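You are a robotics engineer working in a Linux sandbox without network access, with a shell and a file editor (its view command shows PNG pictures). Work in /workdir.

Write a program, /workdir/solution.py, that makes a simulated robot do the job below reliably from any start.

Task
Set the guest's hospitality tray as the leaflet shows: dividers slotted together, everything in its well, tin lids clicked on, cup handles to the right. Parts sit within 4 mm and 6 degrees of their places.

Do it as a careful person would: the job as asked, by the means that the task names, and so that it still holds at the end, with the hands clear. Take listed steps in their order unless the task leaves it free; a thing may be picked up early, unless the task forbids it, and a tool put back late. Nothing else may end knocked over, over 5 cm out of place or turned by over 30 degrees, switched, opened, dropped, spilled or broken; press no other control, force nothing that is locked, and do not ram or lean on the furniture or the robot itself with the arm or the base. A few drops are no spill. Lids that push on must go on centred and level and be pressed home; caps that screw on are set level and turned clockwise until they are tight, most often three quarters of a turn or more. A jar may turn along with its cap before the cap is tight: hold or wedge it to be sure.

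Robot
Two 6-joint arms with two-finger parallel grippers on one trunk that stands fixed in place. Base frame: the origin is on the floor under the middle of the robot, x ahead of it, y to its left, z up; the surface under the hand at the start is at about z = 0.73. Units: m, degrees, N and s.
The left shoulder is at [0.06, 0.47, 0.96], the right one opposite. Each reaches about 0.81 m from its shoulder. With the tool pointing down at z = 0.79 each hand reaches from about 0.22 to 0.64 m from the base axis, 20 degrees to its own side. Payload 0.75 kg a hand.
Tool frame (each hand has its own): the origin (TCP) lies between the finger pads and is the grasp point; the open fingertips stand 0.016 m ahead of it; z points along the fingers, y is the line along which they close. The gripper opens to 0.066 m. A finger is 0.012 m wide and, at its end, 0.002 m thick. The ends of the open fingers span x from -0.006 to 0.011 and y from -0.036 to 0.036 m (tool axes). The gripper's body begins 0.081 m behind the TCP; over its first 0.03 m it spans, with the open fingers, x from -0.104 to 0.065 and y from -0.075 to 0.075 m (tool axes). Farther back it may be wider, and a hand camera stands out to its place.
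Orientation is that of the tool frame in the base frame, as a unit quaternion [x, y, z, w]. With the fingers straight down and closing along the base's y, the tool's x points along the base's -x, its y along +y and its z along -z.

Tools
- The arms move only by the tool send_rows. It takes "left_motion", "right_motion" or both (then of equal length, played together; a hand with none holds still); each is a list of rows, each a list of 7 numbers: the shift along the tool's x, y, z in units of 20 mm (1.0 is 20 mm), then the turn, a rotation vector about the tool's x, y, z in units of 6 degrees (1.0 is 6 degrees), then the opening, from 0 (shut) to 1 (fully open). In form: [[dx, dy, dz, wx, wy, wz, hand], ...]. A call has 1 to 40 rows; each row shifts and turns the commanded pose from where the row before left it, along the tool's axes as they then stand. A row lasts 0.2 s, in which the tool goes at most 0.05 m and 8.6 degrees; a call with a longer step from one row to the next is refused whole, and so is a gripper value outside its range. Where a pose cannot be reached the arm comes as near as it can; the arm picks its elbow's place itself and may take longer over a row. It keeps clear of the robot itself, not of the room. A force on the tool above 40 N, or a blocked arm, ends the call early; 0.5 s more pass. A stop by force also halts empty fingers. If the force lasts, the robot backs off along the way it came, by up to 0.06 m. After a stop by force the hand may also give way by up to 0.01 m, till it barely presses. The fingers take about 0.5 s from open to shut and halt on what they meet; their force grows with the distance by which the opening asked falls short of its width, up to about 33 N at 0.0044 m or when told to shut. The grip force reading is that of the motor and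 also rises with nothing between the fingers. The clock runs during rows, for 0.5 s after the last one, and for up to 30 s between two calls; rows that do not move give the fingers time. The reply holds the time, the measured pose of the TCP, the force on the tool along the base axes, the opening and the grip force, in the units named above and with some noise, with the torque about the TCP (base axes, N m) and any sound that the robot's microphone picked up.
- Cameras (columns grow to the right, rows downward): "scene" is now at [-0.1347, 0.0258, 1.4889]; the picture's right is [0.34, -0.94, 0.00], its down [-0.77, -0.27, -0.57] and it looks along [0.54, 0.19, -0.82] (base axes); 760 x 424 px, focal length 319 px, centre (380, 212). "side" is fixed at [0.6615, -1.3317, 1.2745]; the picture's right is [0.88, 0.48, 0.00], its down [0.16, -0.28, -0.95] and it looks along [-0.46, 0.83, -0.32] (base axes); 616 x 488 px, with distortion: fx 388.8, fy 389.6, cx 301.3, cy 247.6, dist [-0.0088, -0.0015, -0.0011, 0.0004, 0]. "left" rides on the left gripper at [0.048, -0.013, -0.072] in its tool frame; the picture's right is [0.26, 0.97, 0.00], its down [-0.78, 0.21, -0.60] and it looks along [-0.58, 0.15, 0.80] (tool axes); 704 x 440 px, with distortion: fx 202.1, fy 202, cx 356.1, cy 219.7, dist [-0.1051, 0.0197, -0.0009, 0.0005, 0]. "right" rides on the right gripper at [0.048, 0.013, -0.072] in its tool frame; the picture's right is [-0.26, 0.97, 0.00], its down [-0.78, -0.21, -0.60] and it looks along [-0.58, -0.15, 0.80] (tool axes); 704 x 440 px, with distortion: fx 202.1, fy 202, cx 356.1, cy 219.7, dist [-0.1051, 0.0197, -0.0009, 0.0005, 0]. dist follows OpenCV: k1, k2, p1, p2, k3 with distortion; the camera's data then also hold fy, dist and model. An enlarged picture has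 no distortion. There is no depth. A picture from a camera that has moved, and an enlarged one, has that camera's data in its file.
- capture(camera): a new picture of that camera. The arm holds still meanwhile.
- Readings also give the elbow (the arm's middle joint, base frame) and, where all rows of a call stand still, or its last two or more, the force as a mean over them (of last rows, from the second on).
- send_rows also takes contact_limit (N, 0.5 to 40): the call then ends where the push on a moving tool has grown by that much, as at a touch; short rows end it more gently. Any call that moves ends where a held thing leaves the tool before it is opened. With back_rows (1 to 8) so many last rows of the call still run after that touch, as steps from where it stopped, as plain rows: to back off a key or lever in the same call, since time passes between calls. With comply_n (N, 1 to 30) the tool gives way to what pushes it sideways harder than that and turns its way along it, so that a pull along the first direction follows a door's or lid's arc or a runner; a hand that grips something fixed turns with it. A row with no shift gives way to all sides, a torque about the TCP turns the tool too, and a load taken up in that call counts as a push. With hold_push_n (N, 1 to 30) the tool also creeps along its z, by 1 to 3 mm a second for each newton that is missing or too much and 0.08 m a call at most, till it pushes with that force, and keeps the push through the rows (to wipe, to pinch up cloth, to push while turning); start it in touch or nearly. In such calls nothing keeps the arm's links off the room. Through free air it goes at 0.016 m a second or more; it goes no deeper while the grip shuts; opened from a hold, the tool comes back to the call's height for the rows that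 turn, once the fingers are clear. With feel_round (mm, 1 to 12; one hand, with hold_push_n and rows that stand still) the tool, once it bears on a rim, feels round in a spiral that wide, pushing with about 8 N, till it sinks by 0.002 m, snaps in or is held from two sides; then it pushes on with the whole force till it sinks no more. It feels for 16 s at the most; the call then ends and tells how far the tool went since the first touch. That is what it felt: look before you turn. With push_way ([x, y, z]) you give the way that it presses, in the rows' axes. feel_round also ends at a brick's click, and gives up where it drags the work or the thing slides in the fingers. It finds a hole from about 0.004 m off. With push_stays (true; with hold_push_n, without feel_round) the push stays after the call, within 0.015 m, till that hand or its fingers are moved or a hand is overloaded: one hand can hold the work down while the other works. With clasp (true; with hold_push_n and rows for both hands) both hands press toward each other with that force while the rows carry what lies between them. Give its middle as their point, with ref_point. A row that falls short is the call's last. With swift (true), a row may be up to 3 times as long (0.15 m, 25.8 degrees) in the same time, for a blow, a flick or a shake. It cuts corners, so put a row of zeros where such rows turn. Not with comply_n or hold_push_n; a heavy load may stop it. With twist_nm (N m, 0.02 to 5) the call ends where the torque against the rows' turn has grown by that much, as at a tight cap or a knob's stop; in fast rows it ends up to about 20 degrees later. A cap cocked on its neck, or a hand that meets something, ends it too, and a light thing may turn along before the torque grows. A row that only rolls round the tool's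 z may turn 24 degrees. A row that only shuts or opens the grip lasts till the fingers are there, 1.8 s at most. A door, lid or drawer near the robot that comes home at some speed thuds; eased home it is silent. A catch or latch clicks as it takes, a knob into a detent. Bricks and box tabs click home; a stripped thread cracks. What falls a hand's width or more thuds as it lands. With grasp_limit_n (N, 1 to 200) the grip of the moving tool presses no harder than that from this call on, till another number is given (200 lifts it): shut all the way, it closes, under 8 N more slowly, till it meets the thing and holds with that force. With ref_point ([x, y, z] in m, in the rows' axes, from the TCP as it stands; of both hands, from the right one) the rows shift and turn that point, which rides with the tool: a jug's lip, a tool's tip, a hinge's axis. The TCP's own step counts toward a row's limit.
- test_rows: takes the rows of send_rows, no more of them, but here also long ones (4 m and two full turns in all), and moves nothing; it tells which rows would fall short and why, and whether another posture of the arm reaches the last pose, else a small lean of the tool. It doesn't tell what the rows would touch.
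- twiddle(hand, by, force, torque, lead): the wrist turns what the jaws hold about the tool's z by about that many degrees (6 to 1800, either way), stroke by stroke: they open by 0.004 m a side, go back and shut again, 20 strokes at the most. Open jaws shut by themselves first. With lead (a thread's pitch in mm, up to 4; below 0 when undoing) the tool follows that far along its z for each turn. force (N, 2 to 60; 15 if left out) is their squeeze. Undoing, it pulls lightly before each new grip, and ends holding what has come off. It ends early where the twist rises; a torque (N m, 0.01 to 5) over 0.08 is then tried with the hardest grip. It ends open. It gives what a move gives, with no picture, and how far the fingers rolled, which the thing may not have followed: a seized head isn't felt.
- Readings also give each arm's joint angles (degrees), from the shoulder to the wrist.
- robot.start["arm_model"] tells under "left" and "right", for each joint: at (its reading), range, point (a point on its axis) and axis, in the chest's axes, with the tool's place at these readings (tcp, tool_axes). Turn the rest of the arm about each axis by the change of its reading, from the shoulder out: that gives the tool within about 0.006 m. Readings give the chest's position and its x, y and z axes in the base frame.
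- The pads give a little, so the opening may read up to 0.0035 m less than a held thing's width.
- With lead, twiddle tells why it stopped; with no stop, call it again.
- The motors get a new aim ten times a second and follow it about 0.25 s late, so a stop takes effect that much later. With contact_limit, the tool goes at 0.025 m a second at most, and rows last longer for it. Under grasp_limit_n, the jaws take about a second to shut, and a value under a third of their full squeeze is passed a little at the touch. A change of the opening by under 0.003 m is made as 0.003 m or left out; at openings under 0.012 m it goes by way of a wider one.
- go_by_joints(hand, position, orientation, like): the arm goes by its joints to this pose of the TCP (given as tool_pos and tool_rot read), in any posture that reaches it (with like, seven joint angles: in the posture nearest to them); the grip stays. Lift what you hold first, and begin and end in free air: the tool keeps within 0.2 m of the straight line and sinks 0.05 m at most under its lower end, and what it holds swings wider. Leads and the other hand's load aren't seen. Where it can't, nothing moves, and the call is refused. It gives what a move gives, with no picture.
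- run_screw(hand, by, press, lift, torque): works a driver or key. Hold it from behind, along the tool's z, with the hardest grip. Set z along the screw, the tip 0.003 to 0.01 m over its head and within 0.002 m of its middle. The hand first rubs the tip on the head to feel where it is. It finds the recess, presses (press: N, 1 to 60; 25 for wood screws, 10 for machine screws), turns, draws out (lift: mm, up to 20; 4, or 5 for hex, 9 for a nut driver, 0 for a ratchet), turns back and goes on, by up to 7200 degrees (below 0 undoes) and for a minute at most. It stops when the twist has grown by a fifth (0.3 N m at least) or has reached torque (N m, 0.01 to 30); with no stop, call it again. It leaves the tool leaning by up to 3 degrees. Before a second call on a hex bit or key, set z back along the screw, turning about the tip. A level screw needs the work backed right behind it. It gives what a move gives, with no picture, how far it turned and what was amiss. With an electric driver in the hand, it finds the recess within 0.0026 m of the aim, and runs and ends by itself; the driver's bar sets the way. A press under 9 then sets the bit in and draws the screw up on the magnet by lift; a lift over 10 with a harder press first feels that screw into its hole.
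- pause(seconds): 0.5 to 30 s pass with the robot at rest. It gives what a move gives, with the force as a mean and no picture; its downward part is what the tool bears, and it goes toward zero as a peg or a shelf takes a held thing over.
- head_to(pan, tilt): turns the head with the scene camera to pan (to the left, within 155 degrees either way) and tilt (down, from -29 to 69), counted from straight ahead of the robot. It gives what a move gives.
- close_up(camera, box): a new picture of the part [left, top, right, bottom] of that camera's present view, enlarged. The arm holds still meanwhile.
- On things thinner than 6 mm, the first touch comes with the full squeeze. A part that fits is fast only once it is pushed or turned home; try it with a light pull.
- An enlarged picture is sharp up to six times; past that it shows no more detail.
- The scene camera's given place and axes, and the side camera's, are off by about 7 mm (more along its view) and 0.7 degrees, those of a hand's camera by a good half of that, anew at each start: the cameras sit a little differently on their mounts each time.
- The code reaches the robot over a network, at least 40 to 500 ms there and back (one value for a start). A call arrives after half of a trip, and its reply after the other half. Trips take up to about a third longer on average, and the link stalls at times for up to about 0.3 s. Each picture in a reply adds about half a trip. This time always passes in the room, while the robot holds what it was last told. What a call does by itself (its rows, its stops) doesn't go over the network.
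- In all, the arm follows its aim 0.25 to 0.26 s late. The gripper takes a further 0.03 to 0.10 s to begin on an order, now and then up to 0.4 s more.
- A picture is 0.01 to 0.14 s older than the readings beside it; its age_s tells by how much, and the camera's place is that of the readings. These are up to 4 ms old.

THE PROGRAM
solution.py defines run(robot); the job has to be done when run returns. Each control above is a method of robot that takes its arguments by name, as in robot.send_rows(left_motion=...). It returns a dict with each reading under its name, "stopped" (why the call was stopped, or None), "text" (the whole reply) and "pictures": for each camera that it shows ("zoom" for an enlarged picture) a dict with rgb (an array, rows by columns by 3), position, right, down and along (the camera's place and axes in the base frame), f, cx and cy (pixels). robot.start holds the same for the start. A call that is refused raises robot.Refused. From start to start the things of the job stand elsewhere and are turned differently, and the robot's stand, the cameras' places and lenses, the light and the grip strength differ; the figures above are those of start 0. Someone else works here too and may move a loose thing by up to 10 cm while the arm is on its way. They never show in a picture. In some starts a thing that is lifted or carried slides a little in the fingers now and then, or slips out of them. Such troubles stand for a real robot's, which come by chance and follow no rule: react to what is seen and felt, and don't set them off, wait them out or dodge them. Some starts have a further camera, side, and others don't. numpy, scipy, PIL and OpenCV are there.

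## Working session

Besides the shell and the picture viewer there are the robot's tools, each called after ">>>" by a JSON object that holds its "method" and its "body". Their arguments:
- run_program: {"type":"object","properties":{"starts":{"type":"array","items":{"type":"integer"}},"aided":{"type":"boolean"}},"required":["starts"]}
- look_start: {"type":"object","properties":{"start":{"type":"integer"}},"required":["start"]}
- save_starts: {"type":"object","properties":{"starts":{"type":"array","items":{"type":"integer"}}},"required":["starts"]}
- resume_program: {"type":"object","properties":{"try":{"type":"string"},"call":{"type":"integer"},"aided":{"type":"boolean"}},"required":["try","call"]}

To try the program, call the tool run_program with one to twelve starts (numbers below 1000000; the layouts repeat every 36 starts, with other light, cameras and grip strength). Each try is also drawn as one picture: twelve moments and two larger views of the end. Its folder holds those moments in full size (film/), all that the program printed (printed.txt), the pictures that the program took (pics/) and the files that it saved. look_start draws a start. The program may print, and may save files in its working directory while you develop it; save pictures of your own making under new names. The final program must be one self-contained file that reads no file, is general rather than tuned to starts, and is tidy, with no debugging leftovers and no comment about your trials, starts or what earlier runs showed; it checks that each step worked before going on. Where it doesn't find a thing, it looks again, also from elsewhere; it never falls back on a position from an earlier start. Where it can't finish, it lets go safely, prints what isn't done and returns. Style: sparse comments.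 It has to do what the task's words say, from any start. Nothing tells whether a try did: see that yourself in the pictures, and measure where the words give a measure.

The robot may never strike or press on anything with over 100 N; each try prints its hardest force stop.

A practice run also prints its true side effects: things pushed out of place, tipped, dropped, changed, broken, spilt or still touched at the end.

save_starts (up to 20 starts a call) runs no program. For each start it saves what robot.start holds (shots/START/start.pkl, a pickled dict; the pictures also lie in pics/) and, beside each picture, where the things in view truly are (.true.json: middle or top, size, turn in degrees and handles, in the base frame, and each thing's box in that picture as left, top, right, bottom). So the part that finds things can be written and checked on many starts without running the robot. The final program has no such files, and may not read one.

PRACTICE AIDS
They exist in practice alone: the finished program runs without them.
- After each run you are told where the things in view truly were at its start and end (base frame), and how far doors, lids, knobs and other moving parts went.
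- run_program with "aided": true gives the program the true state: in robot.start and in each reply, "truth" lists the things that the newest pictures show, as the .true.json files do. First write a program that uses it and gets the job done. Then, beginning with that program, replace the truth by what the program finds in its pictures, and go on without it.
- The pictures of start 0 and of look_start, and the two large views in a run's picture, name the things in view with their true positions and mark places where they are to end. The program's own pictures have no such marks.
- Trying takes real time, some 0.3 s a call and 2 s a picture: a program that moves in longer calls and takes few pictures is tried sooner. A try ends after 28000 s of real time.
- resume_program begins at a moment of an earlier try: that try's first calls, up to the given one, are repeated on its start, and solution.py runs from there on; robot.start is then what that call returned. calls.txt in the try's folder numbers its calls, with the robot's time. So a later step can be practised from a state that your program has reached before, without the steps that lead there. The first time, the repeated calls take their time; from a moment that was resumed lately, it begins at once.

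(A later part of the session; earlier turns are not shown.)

```bash
cd /workdir; cat src/40_arm.py; cat dev/full.py dev/common.py; cat tools/brief.sh tools/out.sh tools/full.sh tools/build.sh
```

```text
class Trouble(Exception):
    """A step did not work; the state of the job has to be looked at again."""


class Stuck(Trouble):
    """A thing cannot be brought to its place in the way that was chosen."""


def turn_z(a):
    c, s, o = np.cos(a), np.sin(a), np.zeros_like(a)
    return np.moveaxis(np.array([[c, -s, o], [s, c, o], [o, o, o + 1]]), (0, 1), (-2, -1))


def turn_y(a):
    c, s, o = np.cos(a), np.sin(a), np.zeros_like(a)
    return np.moveaxis(np.array([[c, o, s], [o, o + 1, o], [-s, o, c]]), (0, 1), (-2, -1))


def hand_down(yaw, lean=0.0):
    """The tool pointing down, leaning by so much towards the side away from its camera, which is the side of yaw."""
    return rot((0, 0, yaw)) @ rot((0, np.pi - lean, 0))


class Chain:
    """Kinematics in plain angles: waist, shoulder from upright, elbow from straight, and the wrist's roll, pitch, roll."""

    USED = [0, 1, 3, 4, 5, 6]

    def __init__(self, model, chest):
        at, limits = (np.radians(model[k])[self.USED] for k in ("at", "range"))
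        points, axes = np.array(model["point"])[self.USED] + chest, unit(np.array(model["axis"])[self.USED])
        T = pose(np.add(model["tcp"], chest), square(np.array(model["tool_axes"]).T))

        def off_axis(p, i):
            return norm(np.cross(p - points[i], axes[i]))

        self.base = np.r_[points[0, :2], points[1, 2]]
        self.upper, self.hand = off_axis(self.base, 2), off_axis(T[:3, 3], 4)
        self.fore = off_axis(T[:3, 3] - self.hand * T[:3, 2], 2)
        self.reach, self.roll = self.upper + self.fore, 0.0
        q = self.solve(T)
        self.sign = np.sign((self.forward(q)[1][3:].T * axes).sum(1))
        self.zero = at - self.sign * q
        self.low, self.high = np.sort((limits - self.zero[:, None]) * self.sign[:, None]).T
        self.roll = (self.low[5] + self.high[5]) / 2

    def forward(self, q):
        """The tool's pose and its Jacobian."""
        R, p, origins, axes = np.eye(3), self.base, [], []
        for a, k, length in zip(q, (2, 1, 1, 2, 1, 2), (0, self.upper, self.fore, 0, self.hand, 0)):
            origins.append(p)
            axes.append(R[:, k])
            R = R @ rot(np.eye(3)[k] * a)
            p = p + R[:, 2] * length
        return pose(p, R), np.vstack([np.cross(axes, p - np.array(origins)).T, np.array(axes).T])

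    def links(self, q):
        """The elbow's and the wrist's places and the tool's pose, for one set of angles or many."""
        R = turn_z(q[..., 0]) @ turn_y(q[..., 1])
        elbow = self.base + R[..., 2] * self.upper
        R = R @ turn_y(q[..., 2])
        wrist = elbow + R[..., 2] * self.fore
        T = np.zeros(q.shape[:-1] + (4, 4))
        T[..., :3, :3] = R @ turn_z(q[..., 3]) @ turn_y(q[..., 4]) @ turn_z(q[..., 5])
        T[..., :3, 3], T[..., 3, 3] = wrist + T[..., :3, 2] * self.hand, 1
        return elbow, wrist, T

    def solve(self, T):
        """Joint angles for one pose or many; the elbow comes out straight where the pose is too far."""
        w = T[..., :3, 3] - self.hand * T[..., :3, 2] - self.base
        far = np.linalg.norm(w, axis=-1)
        waist = np.arctan2(w[..., 1], w[..., 0])
        elbow = np.arccos(np.clip((far ** 2 - self.upper ** 2 - self.fore ** 2) / (2 * self.upper * self.fore), -1, 1))
        shoulder = np.arccos(w[..., 2] / far) - np.arctan2(self.fore * np.sin(elbow), self.upper + self.fore * np.cos(elbow))
        R = np.swapaxes(turn_z(waist) @ turn_y(shoulder + elbow), -1, -2) @ T[..., :3, :3]
        roll = self.roll + wrap(np.arctan2(R[..., 2, 1], -R[..., 2, 0]) - self.roll)
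        return np.stack([waist, shoulder, elbow, np.arctan2(R[..., 1, 2], R[..., 0, 2]), np.arccos(np.clip(R[..., 2, 2], -1, 1)), roll], -1)

    def room(self, q):
        """How far, in radians, the angles keep from their limits, a straight or folded elbow and a straight wrist."""
        to_limits = np.minimum(q - self.low, self.high - q).min(-1) - 1.5 * DEG
        return np.minimum.reduce([to_limits, q[..., 2] - 14 * DEG, 136 * DEG - q[..., 2], q[..., 4] - 14 * DEG, 100 * DEG - np.abs(q[..., 3])])

    def levers(self, q):
        """Gravity's lever about each joint."""
        fore = self.fore * np.sin(q[..., 1] + q[..., 2])
        hand = self.hand / 2 * np.sin(q[..., 1] + q[..., 2] + q[..., 4])
        return np.stack([0 * fore, self.upper * np.sin(q[..., 1]) + fore + hand, fore + hand, 0 * fore, hand, 0 * fore], -1)


class Play:
    """How far a joint's aim has to lead it before friction lets it turn; it is learnt as the arm moves.

    Each joint has a dead band with a middle and a half width. Both have a fixed part, a part that grows with
    gravity's lever, and a part that holds only nearby."""

    GUESS = np.array([[0, 0, 0.19, 0], [-1.4, -3, 1.2, 1.6], [-0.37, -1, 0.5, 0.8], [0, 0, 0.17, 0], [-0.05, 0, 0.28, 0], [0, 0, 0.22, 0]]) * DEG
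    DOUBT = np.array([[0.05, 0, 0.1, 0], [0.4, 1.5, 0.4, 1], [0.3, 1.5, 0.2, 1], [0.05, 0, 0.1, 0], [0.1, 1, 0.1, 0.5], [0.05, 0, 0.1, 0]]) * DEG
    NEARBY = np.array([[0.02, 0.02], [0.1, 0.08], [0.08, 0.07], [0.03, 0.03], [0.04, 0.04], [0.02, 0.02]]) * DEG
    NOISE = np.array([0.05, 0.1, 0.18, 0.1, 0.17, 0.15]) * DEG

    def __init__(self, chain):
        self.chain, self.x = chain, np.c_[self.GUESS, np.zeros((6, 2))]
        self.P = np.array([np.diag(row ** 2) for row in np.c_[self.DOUBT, self.NEARBY]])

    def terms(self, q, way):
        lever, way = self.chain.levers(q) - (0, 0.5, 0.3, 0, 0, 0), way * np.ones(6)
        return np.stack([np.ones(6), lever, way, way * lever, np.ones(6), way], -1)

    def lead(self, q, way):
        return q + (self.terms(q, way) * self.x).sum(1)

    def fade(self, keep):
        self.x[:, 4:] *= keep
        self.P[:, 4:] *= keep
        self.P[:, :, 4:] *= keep
        self.P[:, [4, 5], [4, 5]] += (1 - keep ** 2) * self.NEARBY ** 2

    def learn(self, start, q, aim, way):
        """Takes in where the joints came to rest after they were sent these ways."""
        miss = aim - self.lead(q, way)
        stuck = (q - start) * way < 0.02 * DEG
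        for j in np.flatnonzero((way != 0) & ~(stuck & (miss * way < 0))):
            H = self.terms(q, way)[j]
            S = H @ self.P[j] @ H + self.NOISE[j] ** 2
            K = self.P[j] @ H / S
            self.x[j] += K * np.clip(miss[j], -3 * np.sqrt(S), 3 * np.sqrt(S))
            self.P[j] -= np.outer(K, K) * S


class Arm:
    """One arm. It learns from its camera where its hand truly is, and makes up for the friction of its joints."""

    # Unknowns: joint offsets, sag, the world's shift, the hand's shift on the wrist, and an error that holds only nearby.
    OFFSET, SAG, WORLD, WRIST, NEARBY = (slice(6 * i, 6 * i + 6) for i in range(5))
    NEARBY_COV = spread(0.35, 0.1)
    STIFFNESS = np.array([90.0, 200.0, 200.0, 25.0, 70.0, 8.0])
    SCATTER = np.array([0.07, 0.1, 0.15, 0.1, 0.09, 0.09]) * DEG

    def __init__(self, link, name):
        self.link, self.name = link, name
        start = link.robot.start
        self.chain = Chain(start["arm_model"][name], np.array(start["chest position"]))
        self.x = np.zeros(30)
        self.P = block_diag(np.diag((np.array([1.2, 0.7, 0.7, 2.8, 2.0, 2.8]) * DEG) ** 2), np.eye(6) * (1.5 * DEG) ** 2,
                            spread(7, np.array([0.15, 0.15, 0.8])), spread(0.4, 0.4), self.NEARBY_COV)
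        self.q = self.angles(start)
        self.play, self.aim, self.opening = Play(self.chain), None, 1.0
        self.held, self.hold, self.hold_cov = None, None, None
        self.mount, self.lens = None, None

    @property
    def width(self):
        return self.link.state[self.name + "_gripper_width"]

    @property
    def force(self):
        return np.array(self.link.state[self.name + "_wrist_force"])

    @property
    def pose(self):
        return self.truly(self.q)

    def angles(self, state):
        q = (np.radians(state[self.name + "_joint angles"])[Chain.USED] - self.chain.zero) * self.chain.sign
        read = pose(state[self.name + "_tool_pos"], Rotation.from_quat(state[self.name + "_tool_rot"]).as_matrix())
        T, J = self.chain.forward(q)
        w = np.array([20000, 20000, 20000, 1700, 1700, 1700])
        return q + np.linalg.lstsq(np.vstack([J * w[:, None], 2000 * np.eye(6)]), np.r_[gap(read, T) * w, np.zeros(6)], rcond=None)[0]

    def moved_to(self, q):
        far = norm((q - self.q) * (0.5, 0.5, 0.4, 0.2, 0.2, 0.05))
        keep = np.exp(-far / 0.08)
        self.play.fade(np.exp(-far / 0.1))
        self.x[self.NEARBY] *= keep
        self.P[self.NEARBY] *= keep
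        self.P[:, self.NEARBY] *= keep
        self.P[self.NEARBY, self.NEARBY] += (1 - keep ** 2) * self.NEARBY_COV
        self.q = q

    def frames(self):
        world = pose(MIDDLE) @ nudge(np.eye(4), self.x[self.WORLD]) @ pose(-MIDDLE)
        return world, nudge(np.eye(4), self.x[self.WRIST])

    def truly(self, q):
        world, wrist = self.frames()
        T = world @ self.chain.links(q + self.x[self.OFFSET] + self.x[self.SAG] * self.chain.levers(q))[2] @ wrist
        T[..., :3, 3] += self.x[self.NEARBY][:3]
        T[..., :3, :3] = rot(self.x[self.NEARBY][3:]) @ T[..., :3, :3]
        return T

    def joints(self, T):
        """The readings at which the hand is truly at T (one pose or many)."""
        world, wrist = self.frames()
        T = np.array(T, float)
        T[..., :3, 3] -= self.x[self.NEARBY][:3]
        T[..., :3, :3] = rot(-self.x[self.NEARBY][3:]) @ T[..., :3, :3]
        q = self.chain.solve(inv(world) @ T @ inv(wrist)) - self.x[self.OFFSET]
        return q - self.x[self.SAG] * self.chain.levers(q - self.x[self.SAG] * self.chain.levers(q))

    def room(self, q):
        return np.minimum(self.chain.room(q), q[..., 2] + self.x[2] - 14 * DEG)

    def within_reach(self, T):
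        """Joint angles for poses, each drawn towards the shoulder as far as it must be."""
        inward = unit((self.chain.base - T[:, :3, 3] + self.chain.hand * T[:, :3, 2]) * (1, 1, 0))
        tries = np.repeat(T[:, None], 60, 1)
        tries[..., :3, 3] += inward[:, None] * (np.arange(60) * 2 * MM)[:, None]
        q = self.joints(tries)
        return q[np.arange(len(T)), np.minimum(self.room(q), -1e-9).argmax(1)]

    def sensitivity(self):
        """How the hand's pose changes with the unknowns."""
        T, J = self.chain.forward(self.q + self.x[self.OFFSET])
        return np.hstack([J, J * self.chain.levers(self.q), carry(T[:3, 3] - MIDDLE), block_diag(T[:3, :3], T[:3, :3]), np.eye(6)])

    def learn(self, H, S, fit, seen):
        """Takes in that a thing, expected with covariance S, was seen shifted by `seen`."""
        K = self.P @ H.T @ np.linalg.inv(S)
        self.x = self.x + K @ seen
        self.P = self.P - K @ (S - fit.cov) @ K.T

    @contextlib.contextmanager
    def strained(self):
        """While the arm bears on something it bends, and what its camera shows then holds only for that moment."""
        x, P = self.x.copy(), self.P.copy()
        self.P[self.NEARBY, self.NEARBY] += spread(np.array([1, 1, 2]), 0.3)
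        try:
            yield
        finally:
            self.x, self.P = x, P

    def move(self, name, **arguments):
        reply = self.link.call(name, **arguments)
        if reply["stopped"]:
            self.aim = None
            raise Trouble(f"the {self.name} arm was stopped: {reply['stopped']}")

    def rows(self, aims, **options):
        """Moves the commanded pose through these joint angles, one row each where the step allows it."""
        rows, at = [], self.chain.forward(self.q if self.aim is None else self.aim)[0]
        for q in aims:
            d = gap(self.chain.forward(q)[0], at)
            n = int(max(norm(d[:3]) / 0.045, norm(d[3:]) / (8 * DEG))) + 1
            for _ in range(n):
                rows.append([*(at[:3, :3].T @ d[:3] / n / 0.02), *(at[:3, :3].T @ d[3:] / n / (6 * DEG)), self.opening])
                at = nudge(at, d / n)
        for i in range(0, len(rows), 40):
            self.move("send_rows", **{self.name + "_motion": np.array(rows[i:i + 40]).tolist()}, **options)
        self.aim = aims[-1]

    def go(self, aim):
        """Sets the joints' aims exactly; for short ways only."""
        aim = np.clip(aim, self.chain.low + 0.05 * DEG, self.chain.high - 0.05 * DEG)
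        aim[2] = max(aim[2], 4 * DEG)
        T, like = self.chain.forward(aim)[0], np.insert(np.degrees(self.chain.zero + self.chain.sign * aim), 2, 0)
        try:
            self.move("go_by_joints", hand=self.name, position=T[:3, 3].tolist(), like=like.tolist(),
                      orientation=Rotation.from_matrix(T[:3, :3]).as_quat().tolist())
            self.aim = aim
        except self.link.robot.Refused:
            self.rows([aim])

    def relax(self):
        self.go(self.play.lead(self.q, 0))

    def step(self, q, free=True):
        """A short move to joint angles. The play is taken up first, so that the joints start together."""
        way = np.sign(q - self.q) * (np.abs(q - self.q) > 0.02 * DEG)
        ready, centre = self.play.lead(self.q, way), self.play.lead(self.q, 0)
        if self.aim is None or ((ready - self.aim) * way > np.array([0.5, 0.5, 0.5, 0.7, 0.7, 0.5]) * DEG).any():
            self.go(ready - np.minimum(np.abs(ready - centre), 0.25 * DEG) * way)
        start = self.q
        self.go(self.play.lead(q, way))
        if free and norm(gap(self.truly(q), self.pose)[:3]) > 0.01:
            self.relax()
            raise Trouble(f"the {self.name} arm has met something")
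        if free:
            self.play.learn(start, self.q, self.aim, way)

    def sweep(self, path):
        """Takes the joints through a path, one row for each of its points."""
        if self.aim is None:
            self.relax()
        ways = np.tanh(np.diff(np.vstack([self.q, path]), axis=0) / (0.04 * DEG))
        if len(path) > 1:
            self.rows([self.play.lead(q, way) for q, way in zip(path[:-1], ways)])
        self.step(path[-1])

    def straight(self, T, stride=0.012, free=True):
        start = self.pose
        d = gap(T, start)
        n = int(max(norm(d[:3]) / stride, norm(d[3:]) / (5 * DEG))) + 1
        for k in range(1, n + 1):
            self.step(self.within_reach(nudge(start, d * k / n)[None])[0], free)

    def correction(self, T, point, allowed):
        """The joints' step towards T. It uses only joints that do more good than their own scatter does harm.

        The miss is measured at `point`, a frame in the tool, against what is allowed there (mm and degrees)."""
        now = self.pose
        at = now @ point
        W = block_diag(at[:3, :3].T, at[:3, :3].T) / (np.array(allowed) * np.repeat([MM, DEG], 3))[:, None]
        miss = W @ gap(T @ point, at)
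        J = W @ carry(at[:3, 3] - now[:3, 3]) @ self.chain.forward(self.q + self.x[self.OFFSET])[1]
        harm = ((J * self.SCATTER) ** 2).sum(0)
        best, step = miss @ miss, np.zeros(6)
        for subset in range(1, 64):
            use = (subset >> np.arange(6) & 1).astype(bool)
            d = np.linalg.solve(J[:, use].T @ J[:, use] + np.eye(use.sum()) * 10, J[:, use].T @ miss)
            cost = norm(miss - J[:, use] @ d) ** 2 + 0.7 * harm[use].sum()
            if cost < best:
                best, step = cost, np.zeros(6)
                step[use] = d
        return step, norm(miss)

    def settle(self, T, point, allowed, tries=5):
        for _ in range(tries):
            step, miss = self.correction(T, point, allowed)
            if miss < 1.3 or not step.any():
                break
            self.step(self.q + step)

    def grip(self, width, force=None):
        """Sets the fingers while the arm rests."""
        self.opening = float(np.clip(width / SPAN, 0, 1))
        rows = [[0, 0, 0, 0, 0, 0, self.opening]] * (6 if force else 2)
        self.link.call("send_rows", **{self.name + "_motion": rows}, **({"grasp_limit_n": force} if force else {}))

    def push(self, force):
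        """Bears down with a force, by aiming each joint ahead as far as its spring needs."""
        twist = self.chain.forward(self.q)[1][2] * -force
        self.go(self.play.lead(self.q, np.tanh(twist / 0.3)) + twist / self.STIFFNESS)

    def picture(self):
        """A picture of the hand's camera, with the fingers marked as blind. The first ones show where the camera sits."""
        view = View(self.link.call("capture", camera=self.name)["pictures"][self.name])
        if self.mount is None:
            told = inv(self.chain.forward(self.q)[0]) @ view.told
            fit = locate(Fingers(self.width), np.eye(4), spread(np.array([3.5, 3.5, 5]), 0.35), [(view, told, None)], keep=5)
            if not fit.good(0.7):
                raise Trouble(f"the {self.name} camera does not show its fingers")
            self.mount, self.lens = inv(fit.T) @ told, view
        return self.blinded(view)

    def enlarged(self, points, margin=8):
        """A close-up of these points."""
        uv = self.lens.pixels(apply(inv(self.pose @ self.mount), points))
        zoom = View(self.link.call("close_up", camera=self.name, box=self.lens.box(uv, margin))["pictures"]["zoom"])
        return self.blinded(zoom)

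    def blinded(self, view):
        view.T = self.pose @ self.mount
        for hull in Fingers(self.width).hulls:
            view.cover(view.blind, apply(inv(self.mount), hull), view.f[0] / 50)
        return view


class Link:
    """The way to the robot; it keeps the newest readings."""

    def __init__(self, robot):
        self.robot, self.state, self.arms = robot, robot.start, []
        self.arms = [Arm(self, name) for name in ("left", "right")]

    def call(self, name, **arguments):
        reply = getattr(self.robot, name)(**arguments)
        if "left_tool_pos" in reply:
            self.state = reply
            for arm in self.arms:
                arm.moved_to(arm.angles(reply))
        return reply

    def panorama(self, points, f=1280):
        """Close-ups of the scene camera, joined into one sharp picture that shows these points."""
        whole = self.call("capture", camera="scene")["pictures"]["scene"]
        view = View(whole)
        size, k = np.array([view.w, view.h]), f / view.f[0]
        tile = np.rint(size / k).astype(int)
        uv = view.project(points)
        count = np.ceil(np.ptp(uv, axis=0) / (tile - 2) - 0.1).clip(1, size // tile).astype(int)
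        span = count * (tile - 2) + 2
        corner = np.clip((uv.min(0) + uv.max(0) - span) / 2, 0, size - span).astype(int)
        centre = (view.c + 0.5 - corner) * k
        rgb = np.zeros((int(span[1] * k), int(span[0] * k), 3), np.uint8)
        for at in np.ndindex(*count):
            low = corner + np.array(at) * (tile - 2)
            part = View(self.call("close_up", camera="scene", box=[*low.tolist(), *(low + tile).tolist()])["pictures"]["zoom"])
            M = np.c_[np.diag(f / part.f), centre - 0.5 - part.c * f / part.f]
            shown = cv2.warpAffine(np.ones((part.h, part.w), np.uint8), M, rgb.shape[1::-1], flags=cv2.INTER_NEAREST) > 0
            rgb[shown] = cv2.warpAffine(part.rgb, M, rgb.shape[1::-1], flags=cv2.INTER_CUBIC, borderMode=cv2.BORDER_REPLICATE)[shown]
        return View(dict(whole, rgb=rgb, f=f, fy=f, cx=centre[0], cy=centre[1], dist=None))
_run = run
traced(Job, 'recover', lambda job, r, *a: (QUIET.__setitem__(0, 0), P('SURVEY c%d missing' % CALLS[0], [k.name for k in job.world.missing()], 'open', [i for i, s in enumerate(job.world.slots) if not s.thing][:3])))
traced(Job, 'search', lambda job, r, *a: P('SEARCHED c%d' % CALLS[0]))
_fh = face_handle
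def face_handle(cup, *a):
    y = yaw_of(cup.T); r = _fh(cup, *a); P('  HANDLE c%d support %.2f turned %.0f' % (CALLS[0], r, wrap(yaw_of(cup.T) - y) / DEG)); return r
_att = Job.attempted
def attempted(job, *a):
    r = _att(job, *a)
    if not r and not isinstance(job.upset, Trouble): P(''.join(traceback.format_exception(job.upset)))
    return r
Job.attempted = attempted
traced(Job, 'put_back', lambda job, r, *a: P('PUTBACK c%d' % CALLS[0]))
_check = World.check
def check(w, view, thing, shift, turn=1, wide=False):
    f = _check(w, view, thing, shift, turn, wide)
    if wide or shift != 2 or f.shown >= 18 and f.match < 0.42: P('    check c%d' % CALLS[0], thing.kind.name, 'f%d' % view.f[0], 'm%.2f n%d' % (f.match, f.shown), mmdeg(gap(f.T, thing.T)))
    return f
World.check = check
def run(robot):
    t0 = time.time()
    try: _run(robot)
    except Exception: P(traceback.format_exc())
    P('END c%d real %.0f cpu %.0f' % (CALLS[0], time.time() - t0, time.process_time()))
    pickle.dump(STEPS, open('steps.pkl', 'wb'))
_print = print
def print(*a):
    P('TROUBLE c%d' % CALLS[0], *a)
    if not a[0].startswith('Looking'): _print(*a)


import pickle, time, traceback, os
np.set_printoptions(precision=2, suppress=True, linewidth=200)
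LOG = open('out.txt', 'w')
def P(*a): LOG.write(' '.join(map(str, a)) + '\n'); LOG.flush()
def mmdeg(d): return np.r_[d[:3] / MM, d[3:] / DEG].round(2)
CALLS = [0]
_call = Link.call
def call(self, name, **kw):
    q0 = [a.pose for a in self.arms]
    r = _call(self, name, **kw); CALLS[0] += 1
    if name in ('capture', 'close_up'):
        for a, T in zip(self.arms, q0):
            if norm(gap(a.pose, T)[:3]) > 0.00035: P('     drift', a.name, mmdeg(gap(a.pose, T)))
    if r.get('stopped') or any(w in r['text'].lower() for w in ('click', 'thud', 'sound', 'crack')): P('   !!', CALLS[0], name, r.get('stopped'), [l for l in r['text'].split('\n') if any(w in l.lower() for w in ('click', 'thud', 'sound', 'crack'))])
    return r
Link.call = call
_locate = locate
NAME = {round(k.shape.size * 1e5 + k.shape.height * 1e7): k.name.split()[-1] for k in KINDS.values()}
NFIT = [0]
def locate(shape, prior, cov, sights, keep=3):
    f = _locate(shape, prior, cov, sights, keep)
    NFIT[0] += 1
    if CALLS[0] > QUIET[0] and not SURVEYING[0]:
        P('     fit%d c%d %-8s m%.2f n%d d' % (NFIT[0], CALLS[0], NAME.get(round(shape.size * 1e5 + shape.height * 1e7), type(shape).__name__) if hasattr(shape, "height") else "fingers", f.match, f.count), mmdeg(gap(f.T, prior)), 'sd', mmdeg(np.sqrt(np.diag(f.cov)))[:3])
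        if isinstance(shape, TrayShape) and f.match < 0.65: pickle.dump((prior, cov, [(v.rgb, v.f, v.c, v.dist, v.told, C, m) for v, C, m in sights]), open('bad%d.pkl' % NFIT[0], 'wb'))
        if SAVE[0]:
            ims = []
            for view, C, mask in sights:
                k = min(3, 700 / max(view.w, view.h))
                im = (255 * (view.rgb / 255.) ** 0.7)
                if mask is not None: im[mask > 0] = im[mask > 0] * 0.7 + (0, 0, 60)
                im = cv2.resize(im.astype(np.uint8), None, fx=k, fy=k, interpolation=cv2.INTER_CUBIC)
                uv, n, J = sample(shape, f.T, view, C, mask, step_for(shape, f.T, view, C, 3))
                if len(uv):
                    o, w = view.edges(uv, n, 2)
                    for p, a, b in zip(uv, o, w):
                        cv2.circle(im, tuple(np.rint(((p + 0.5) * k - 0.5) * 16).astype(int)), 12, (0, 255, 0) if b > 0 and abs(a) < 1 else (255, 0, 0), -1, cv2.LINE_AA, 4)
                ims.append(im)
            h = max(i.shape[0] for i in ims)
            cv2.imwrite('fit%d.jpg' % NFIT[0], np.hstack([np.pad(i, ((0, h - i.shape[0]), (0, 4), (0, 0))) for i in ims])[..., ::-1])
    return f
QUIET, SAVE = [10 ** 9], [1]
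def traced(cls, name, after):
    f = getattr(cls, name)
    def g(self, *a, **k):
        r = f(self, *a, **k); after(self, r, *a, **k); return r
    setattr(cls, name, g)
def _st(arm, r, T, *a, **k): P('    straight c%d err' % CALLS[0], mmdeg(gap(arm.pose @ (arm.hold if arm.held else np.eye(4)), T @ (arm.hold if arm.held else np.eye(4)))), 'F', arm.force, 'w %.1f' % (arm.width / MM))
traced(Arm, 'straight', _st)
traced(Arm, 'grip', lambda arm, r, *a: P('    grip c%d w %.1f f %.1f' % (CALLS[0], arm.width / MM, arm.link.state[arm.name + '_grip_force'])))
traced(Job, 'travel', lambda job, r, arm, T, *a: P('   travel c%d' % CALLS[0], arm.name, T[:3, 3] * 1000, 'err', mmdeg(gap(arm.pose, T))))
traced(Job, 'judge', lambda job, r, arm, thing, slot: P('  PLACED' if slot.thing else '  MISPLACED', 'c%d' % CALLS[0], slot.kind.name, mmdeg(gap(inv(job.world.tray.T) @ thing.T, slot.seat))[[0, 1, 2, 5]], 'tilt %.1f' % (tilt_of(thing.T) / DEG), 't %.0f' % job.link.state['clock']))
_pick = Job.pick
def pick(job, arm, thing, take, keep):
    T = thing.T @ take
    P('PICK c%d' % CALLS[0], thing.kind.name, arm.name, thing.T[:3, 3] * 1000, 'grasp', take[:3, 3] * 1000, 'lean %.0f' % (tilt_of(T) / DEG), 'q', np.degrees(arm.joints(T)).round())
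    _pick(job, arm, thing, take, keep)
    P('  HELD', mmdeg(gap(arm.hold, inv(keep))), 'w %.1f' % (arm.width / MM))
Job.pick = pick
_put = Job.put
def put(job, arm, slot):
    LAST[0] = arm.held; P('PUT c%d' % CALLS[0], slot.kind.name, slot.seat[:3, 3] * 1000); _put(job, arm, slot)
Job.put = put
_pano = Link.panorama
def panorama(self, *a, **k):
    v = _pano(self, *a, **k)
    if not SURVEYING[0]: return v
    pickle.dump(dict(rgb=v.rgb, f=v.f[0], cx=v.c[0] + .5, cy=v.c[1] + .5, position=v.told[:3, 3], right=v.told[:3, 0], down=v.told[:3, 1], along=v.told[:3, 2]), open('pano.pkl' if not os.path.exists('pano.pkl') else 'pano%d.pkl' % CALLS[0], 'wb'))
    return v
Link.panorama = panorama
STEPS = []
_step = Arm.step
def step_(arm, q, free=True):
    q0 = arm.q.copy(); a0 = None if arm.aim is None else arm.aim.copy()
    _step(arm, q, free)
    STEPS.append(dict(c=CALLS[0], arm=arm.name, q0=q0, want=np.array(q), q=arm.q.copy(), aim=arm.aim.copy(), a0=a0, free=free, held=arm.held and arm.held.kind.name, F=arm.force))
    if len(STEPS) % 10 == 0: pickle.dump(STEPS, open('steps.pkl', 'wb'))
    if VERBOSE[0]:
        H = arm.hold if arm.held else pose(PAD)
        P('      step c%d' % CALLS[0], 'dq', np.degrees(q - q0), 'miss', np.degrees(arm.q - q), 'xyz', mmdeg(gap(arm.pose @ H, arm.truly(np.array(q)) @ H))[:3], 'F', arm.force, '' if free else 'touch')
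Arm.step = step_
VERBOSE = [0]
traced(Job, 'lower', lambda job, r, arm, T, point, *a: P('    lower c%d err' % CALLS[0], mmdeg(gap(arm.pose @ point, T @ point))))
traced(Job, 'sink', lambda job, r, arm, T, *a: P('    sink c%d err' % CALLS[0], mmdeg(gap(arm.pose @ arm.hold, T @ arm.hold)), 'F', arm.force))
traced(Job, 'look_down', lambda job, r, arm, slot: P('    look_down c%d' % CALLS[0], r, 'thing-goal', mmdeg(gap(arm.held.T, job.world.goal(slot)))[:3], 'tilt %.1f' % (tilt_of(arm.held.T) / DEG), 'w %.1f' % (arm.width / MM)))
traced(Arm, 'push', lambda arm, r, f: P('    push c%d %d' % (CALLS[0], f), 'at', (arm.pose @ (arm.hold if arm.held else np.eye(4)))[:3, 3] * 1000, 'F', arm.force))
LAST = [None]
SURVEYING = [0]
_survey = World.survey
def survey(w):
    SURVEYING[0] = 1
    try: return _survey(w)
    finally:
        SURVEYING[0] = 0
        pickle.dump(dict(things=[(t.kind.name, t.T) for t in w.things], seats=[t.seat for t in w.things], fixtures=w.fixtures, head=w.head), open('world%d.pkl' % CALLS[0] if os.path.exists('world.pkl') else 'world.pkl', 'wb'))
World.survey = survey
#!/bin/bash
# brief.sh RUN : troubles and odd placings
for d in /workdir/runs/$1_start*; do echo "== $(basename $d)"; /workdir/tools/out.sh $(basename $d) | grep "MISPLACED\|TROUBLE\|PUTBACK\|SEARCH\|END\|!!\|Error\|HANDLE c[0-9][0-9][0-9]" | sed 's/Looking again: //; s/TROUBLE //' | cut -c1-110 | awk '{k=$0; gsub(/c[0-9]+/,"",k); if (k==p) n++; else {if (n) printf " (+%d)", n; printf "\n%s", $0; n=0}; p=k} END {print ""}' | head -${2:-40}; done
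#!/bin/bash
# out.sh START | RUN_startN : prints a log
d=$(ls -d /workdir/runs/*_start$1 2>/dev/null | tail -1); [ -z "$d" ] && d=/workdir/runs/$1
cat $d/out.txt | sed 's/  */ /g; s/\[ /[/g; s/ \]/]/g' | cut -c1-200
#!/bin/bash
cd /workdir; (cat dev/common.py dev/full.py; echo "$1") > /tmp/dev.py; tools/build.sh /tmp/dev.py
#!/bin/bash
# build.sh [dev file]: joins src/*.py (and a dev file) into solution.py
cd /workdir; cat src/*.py $1 > solution.py; python -m py_compile solution.py && wc -l solution.py
```

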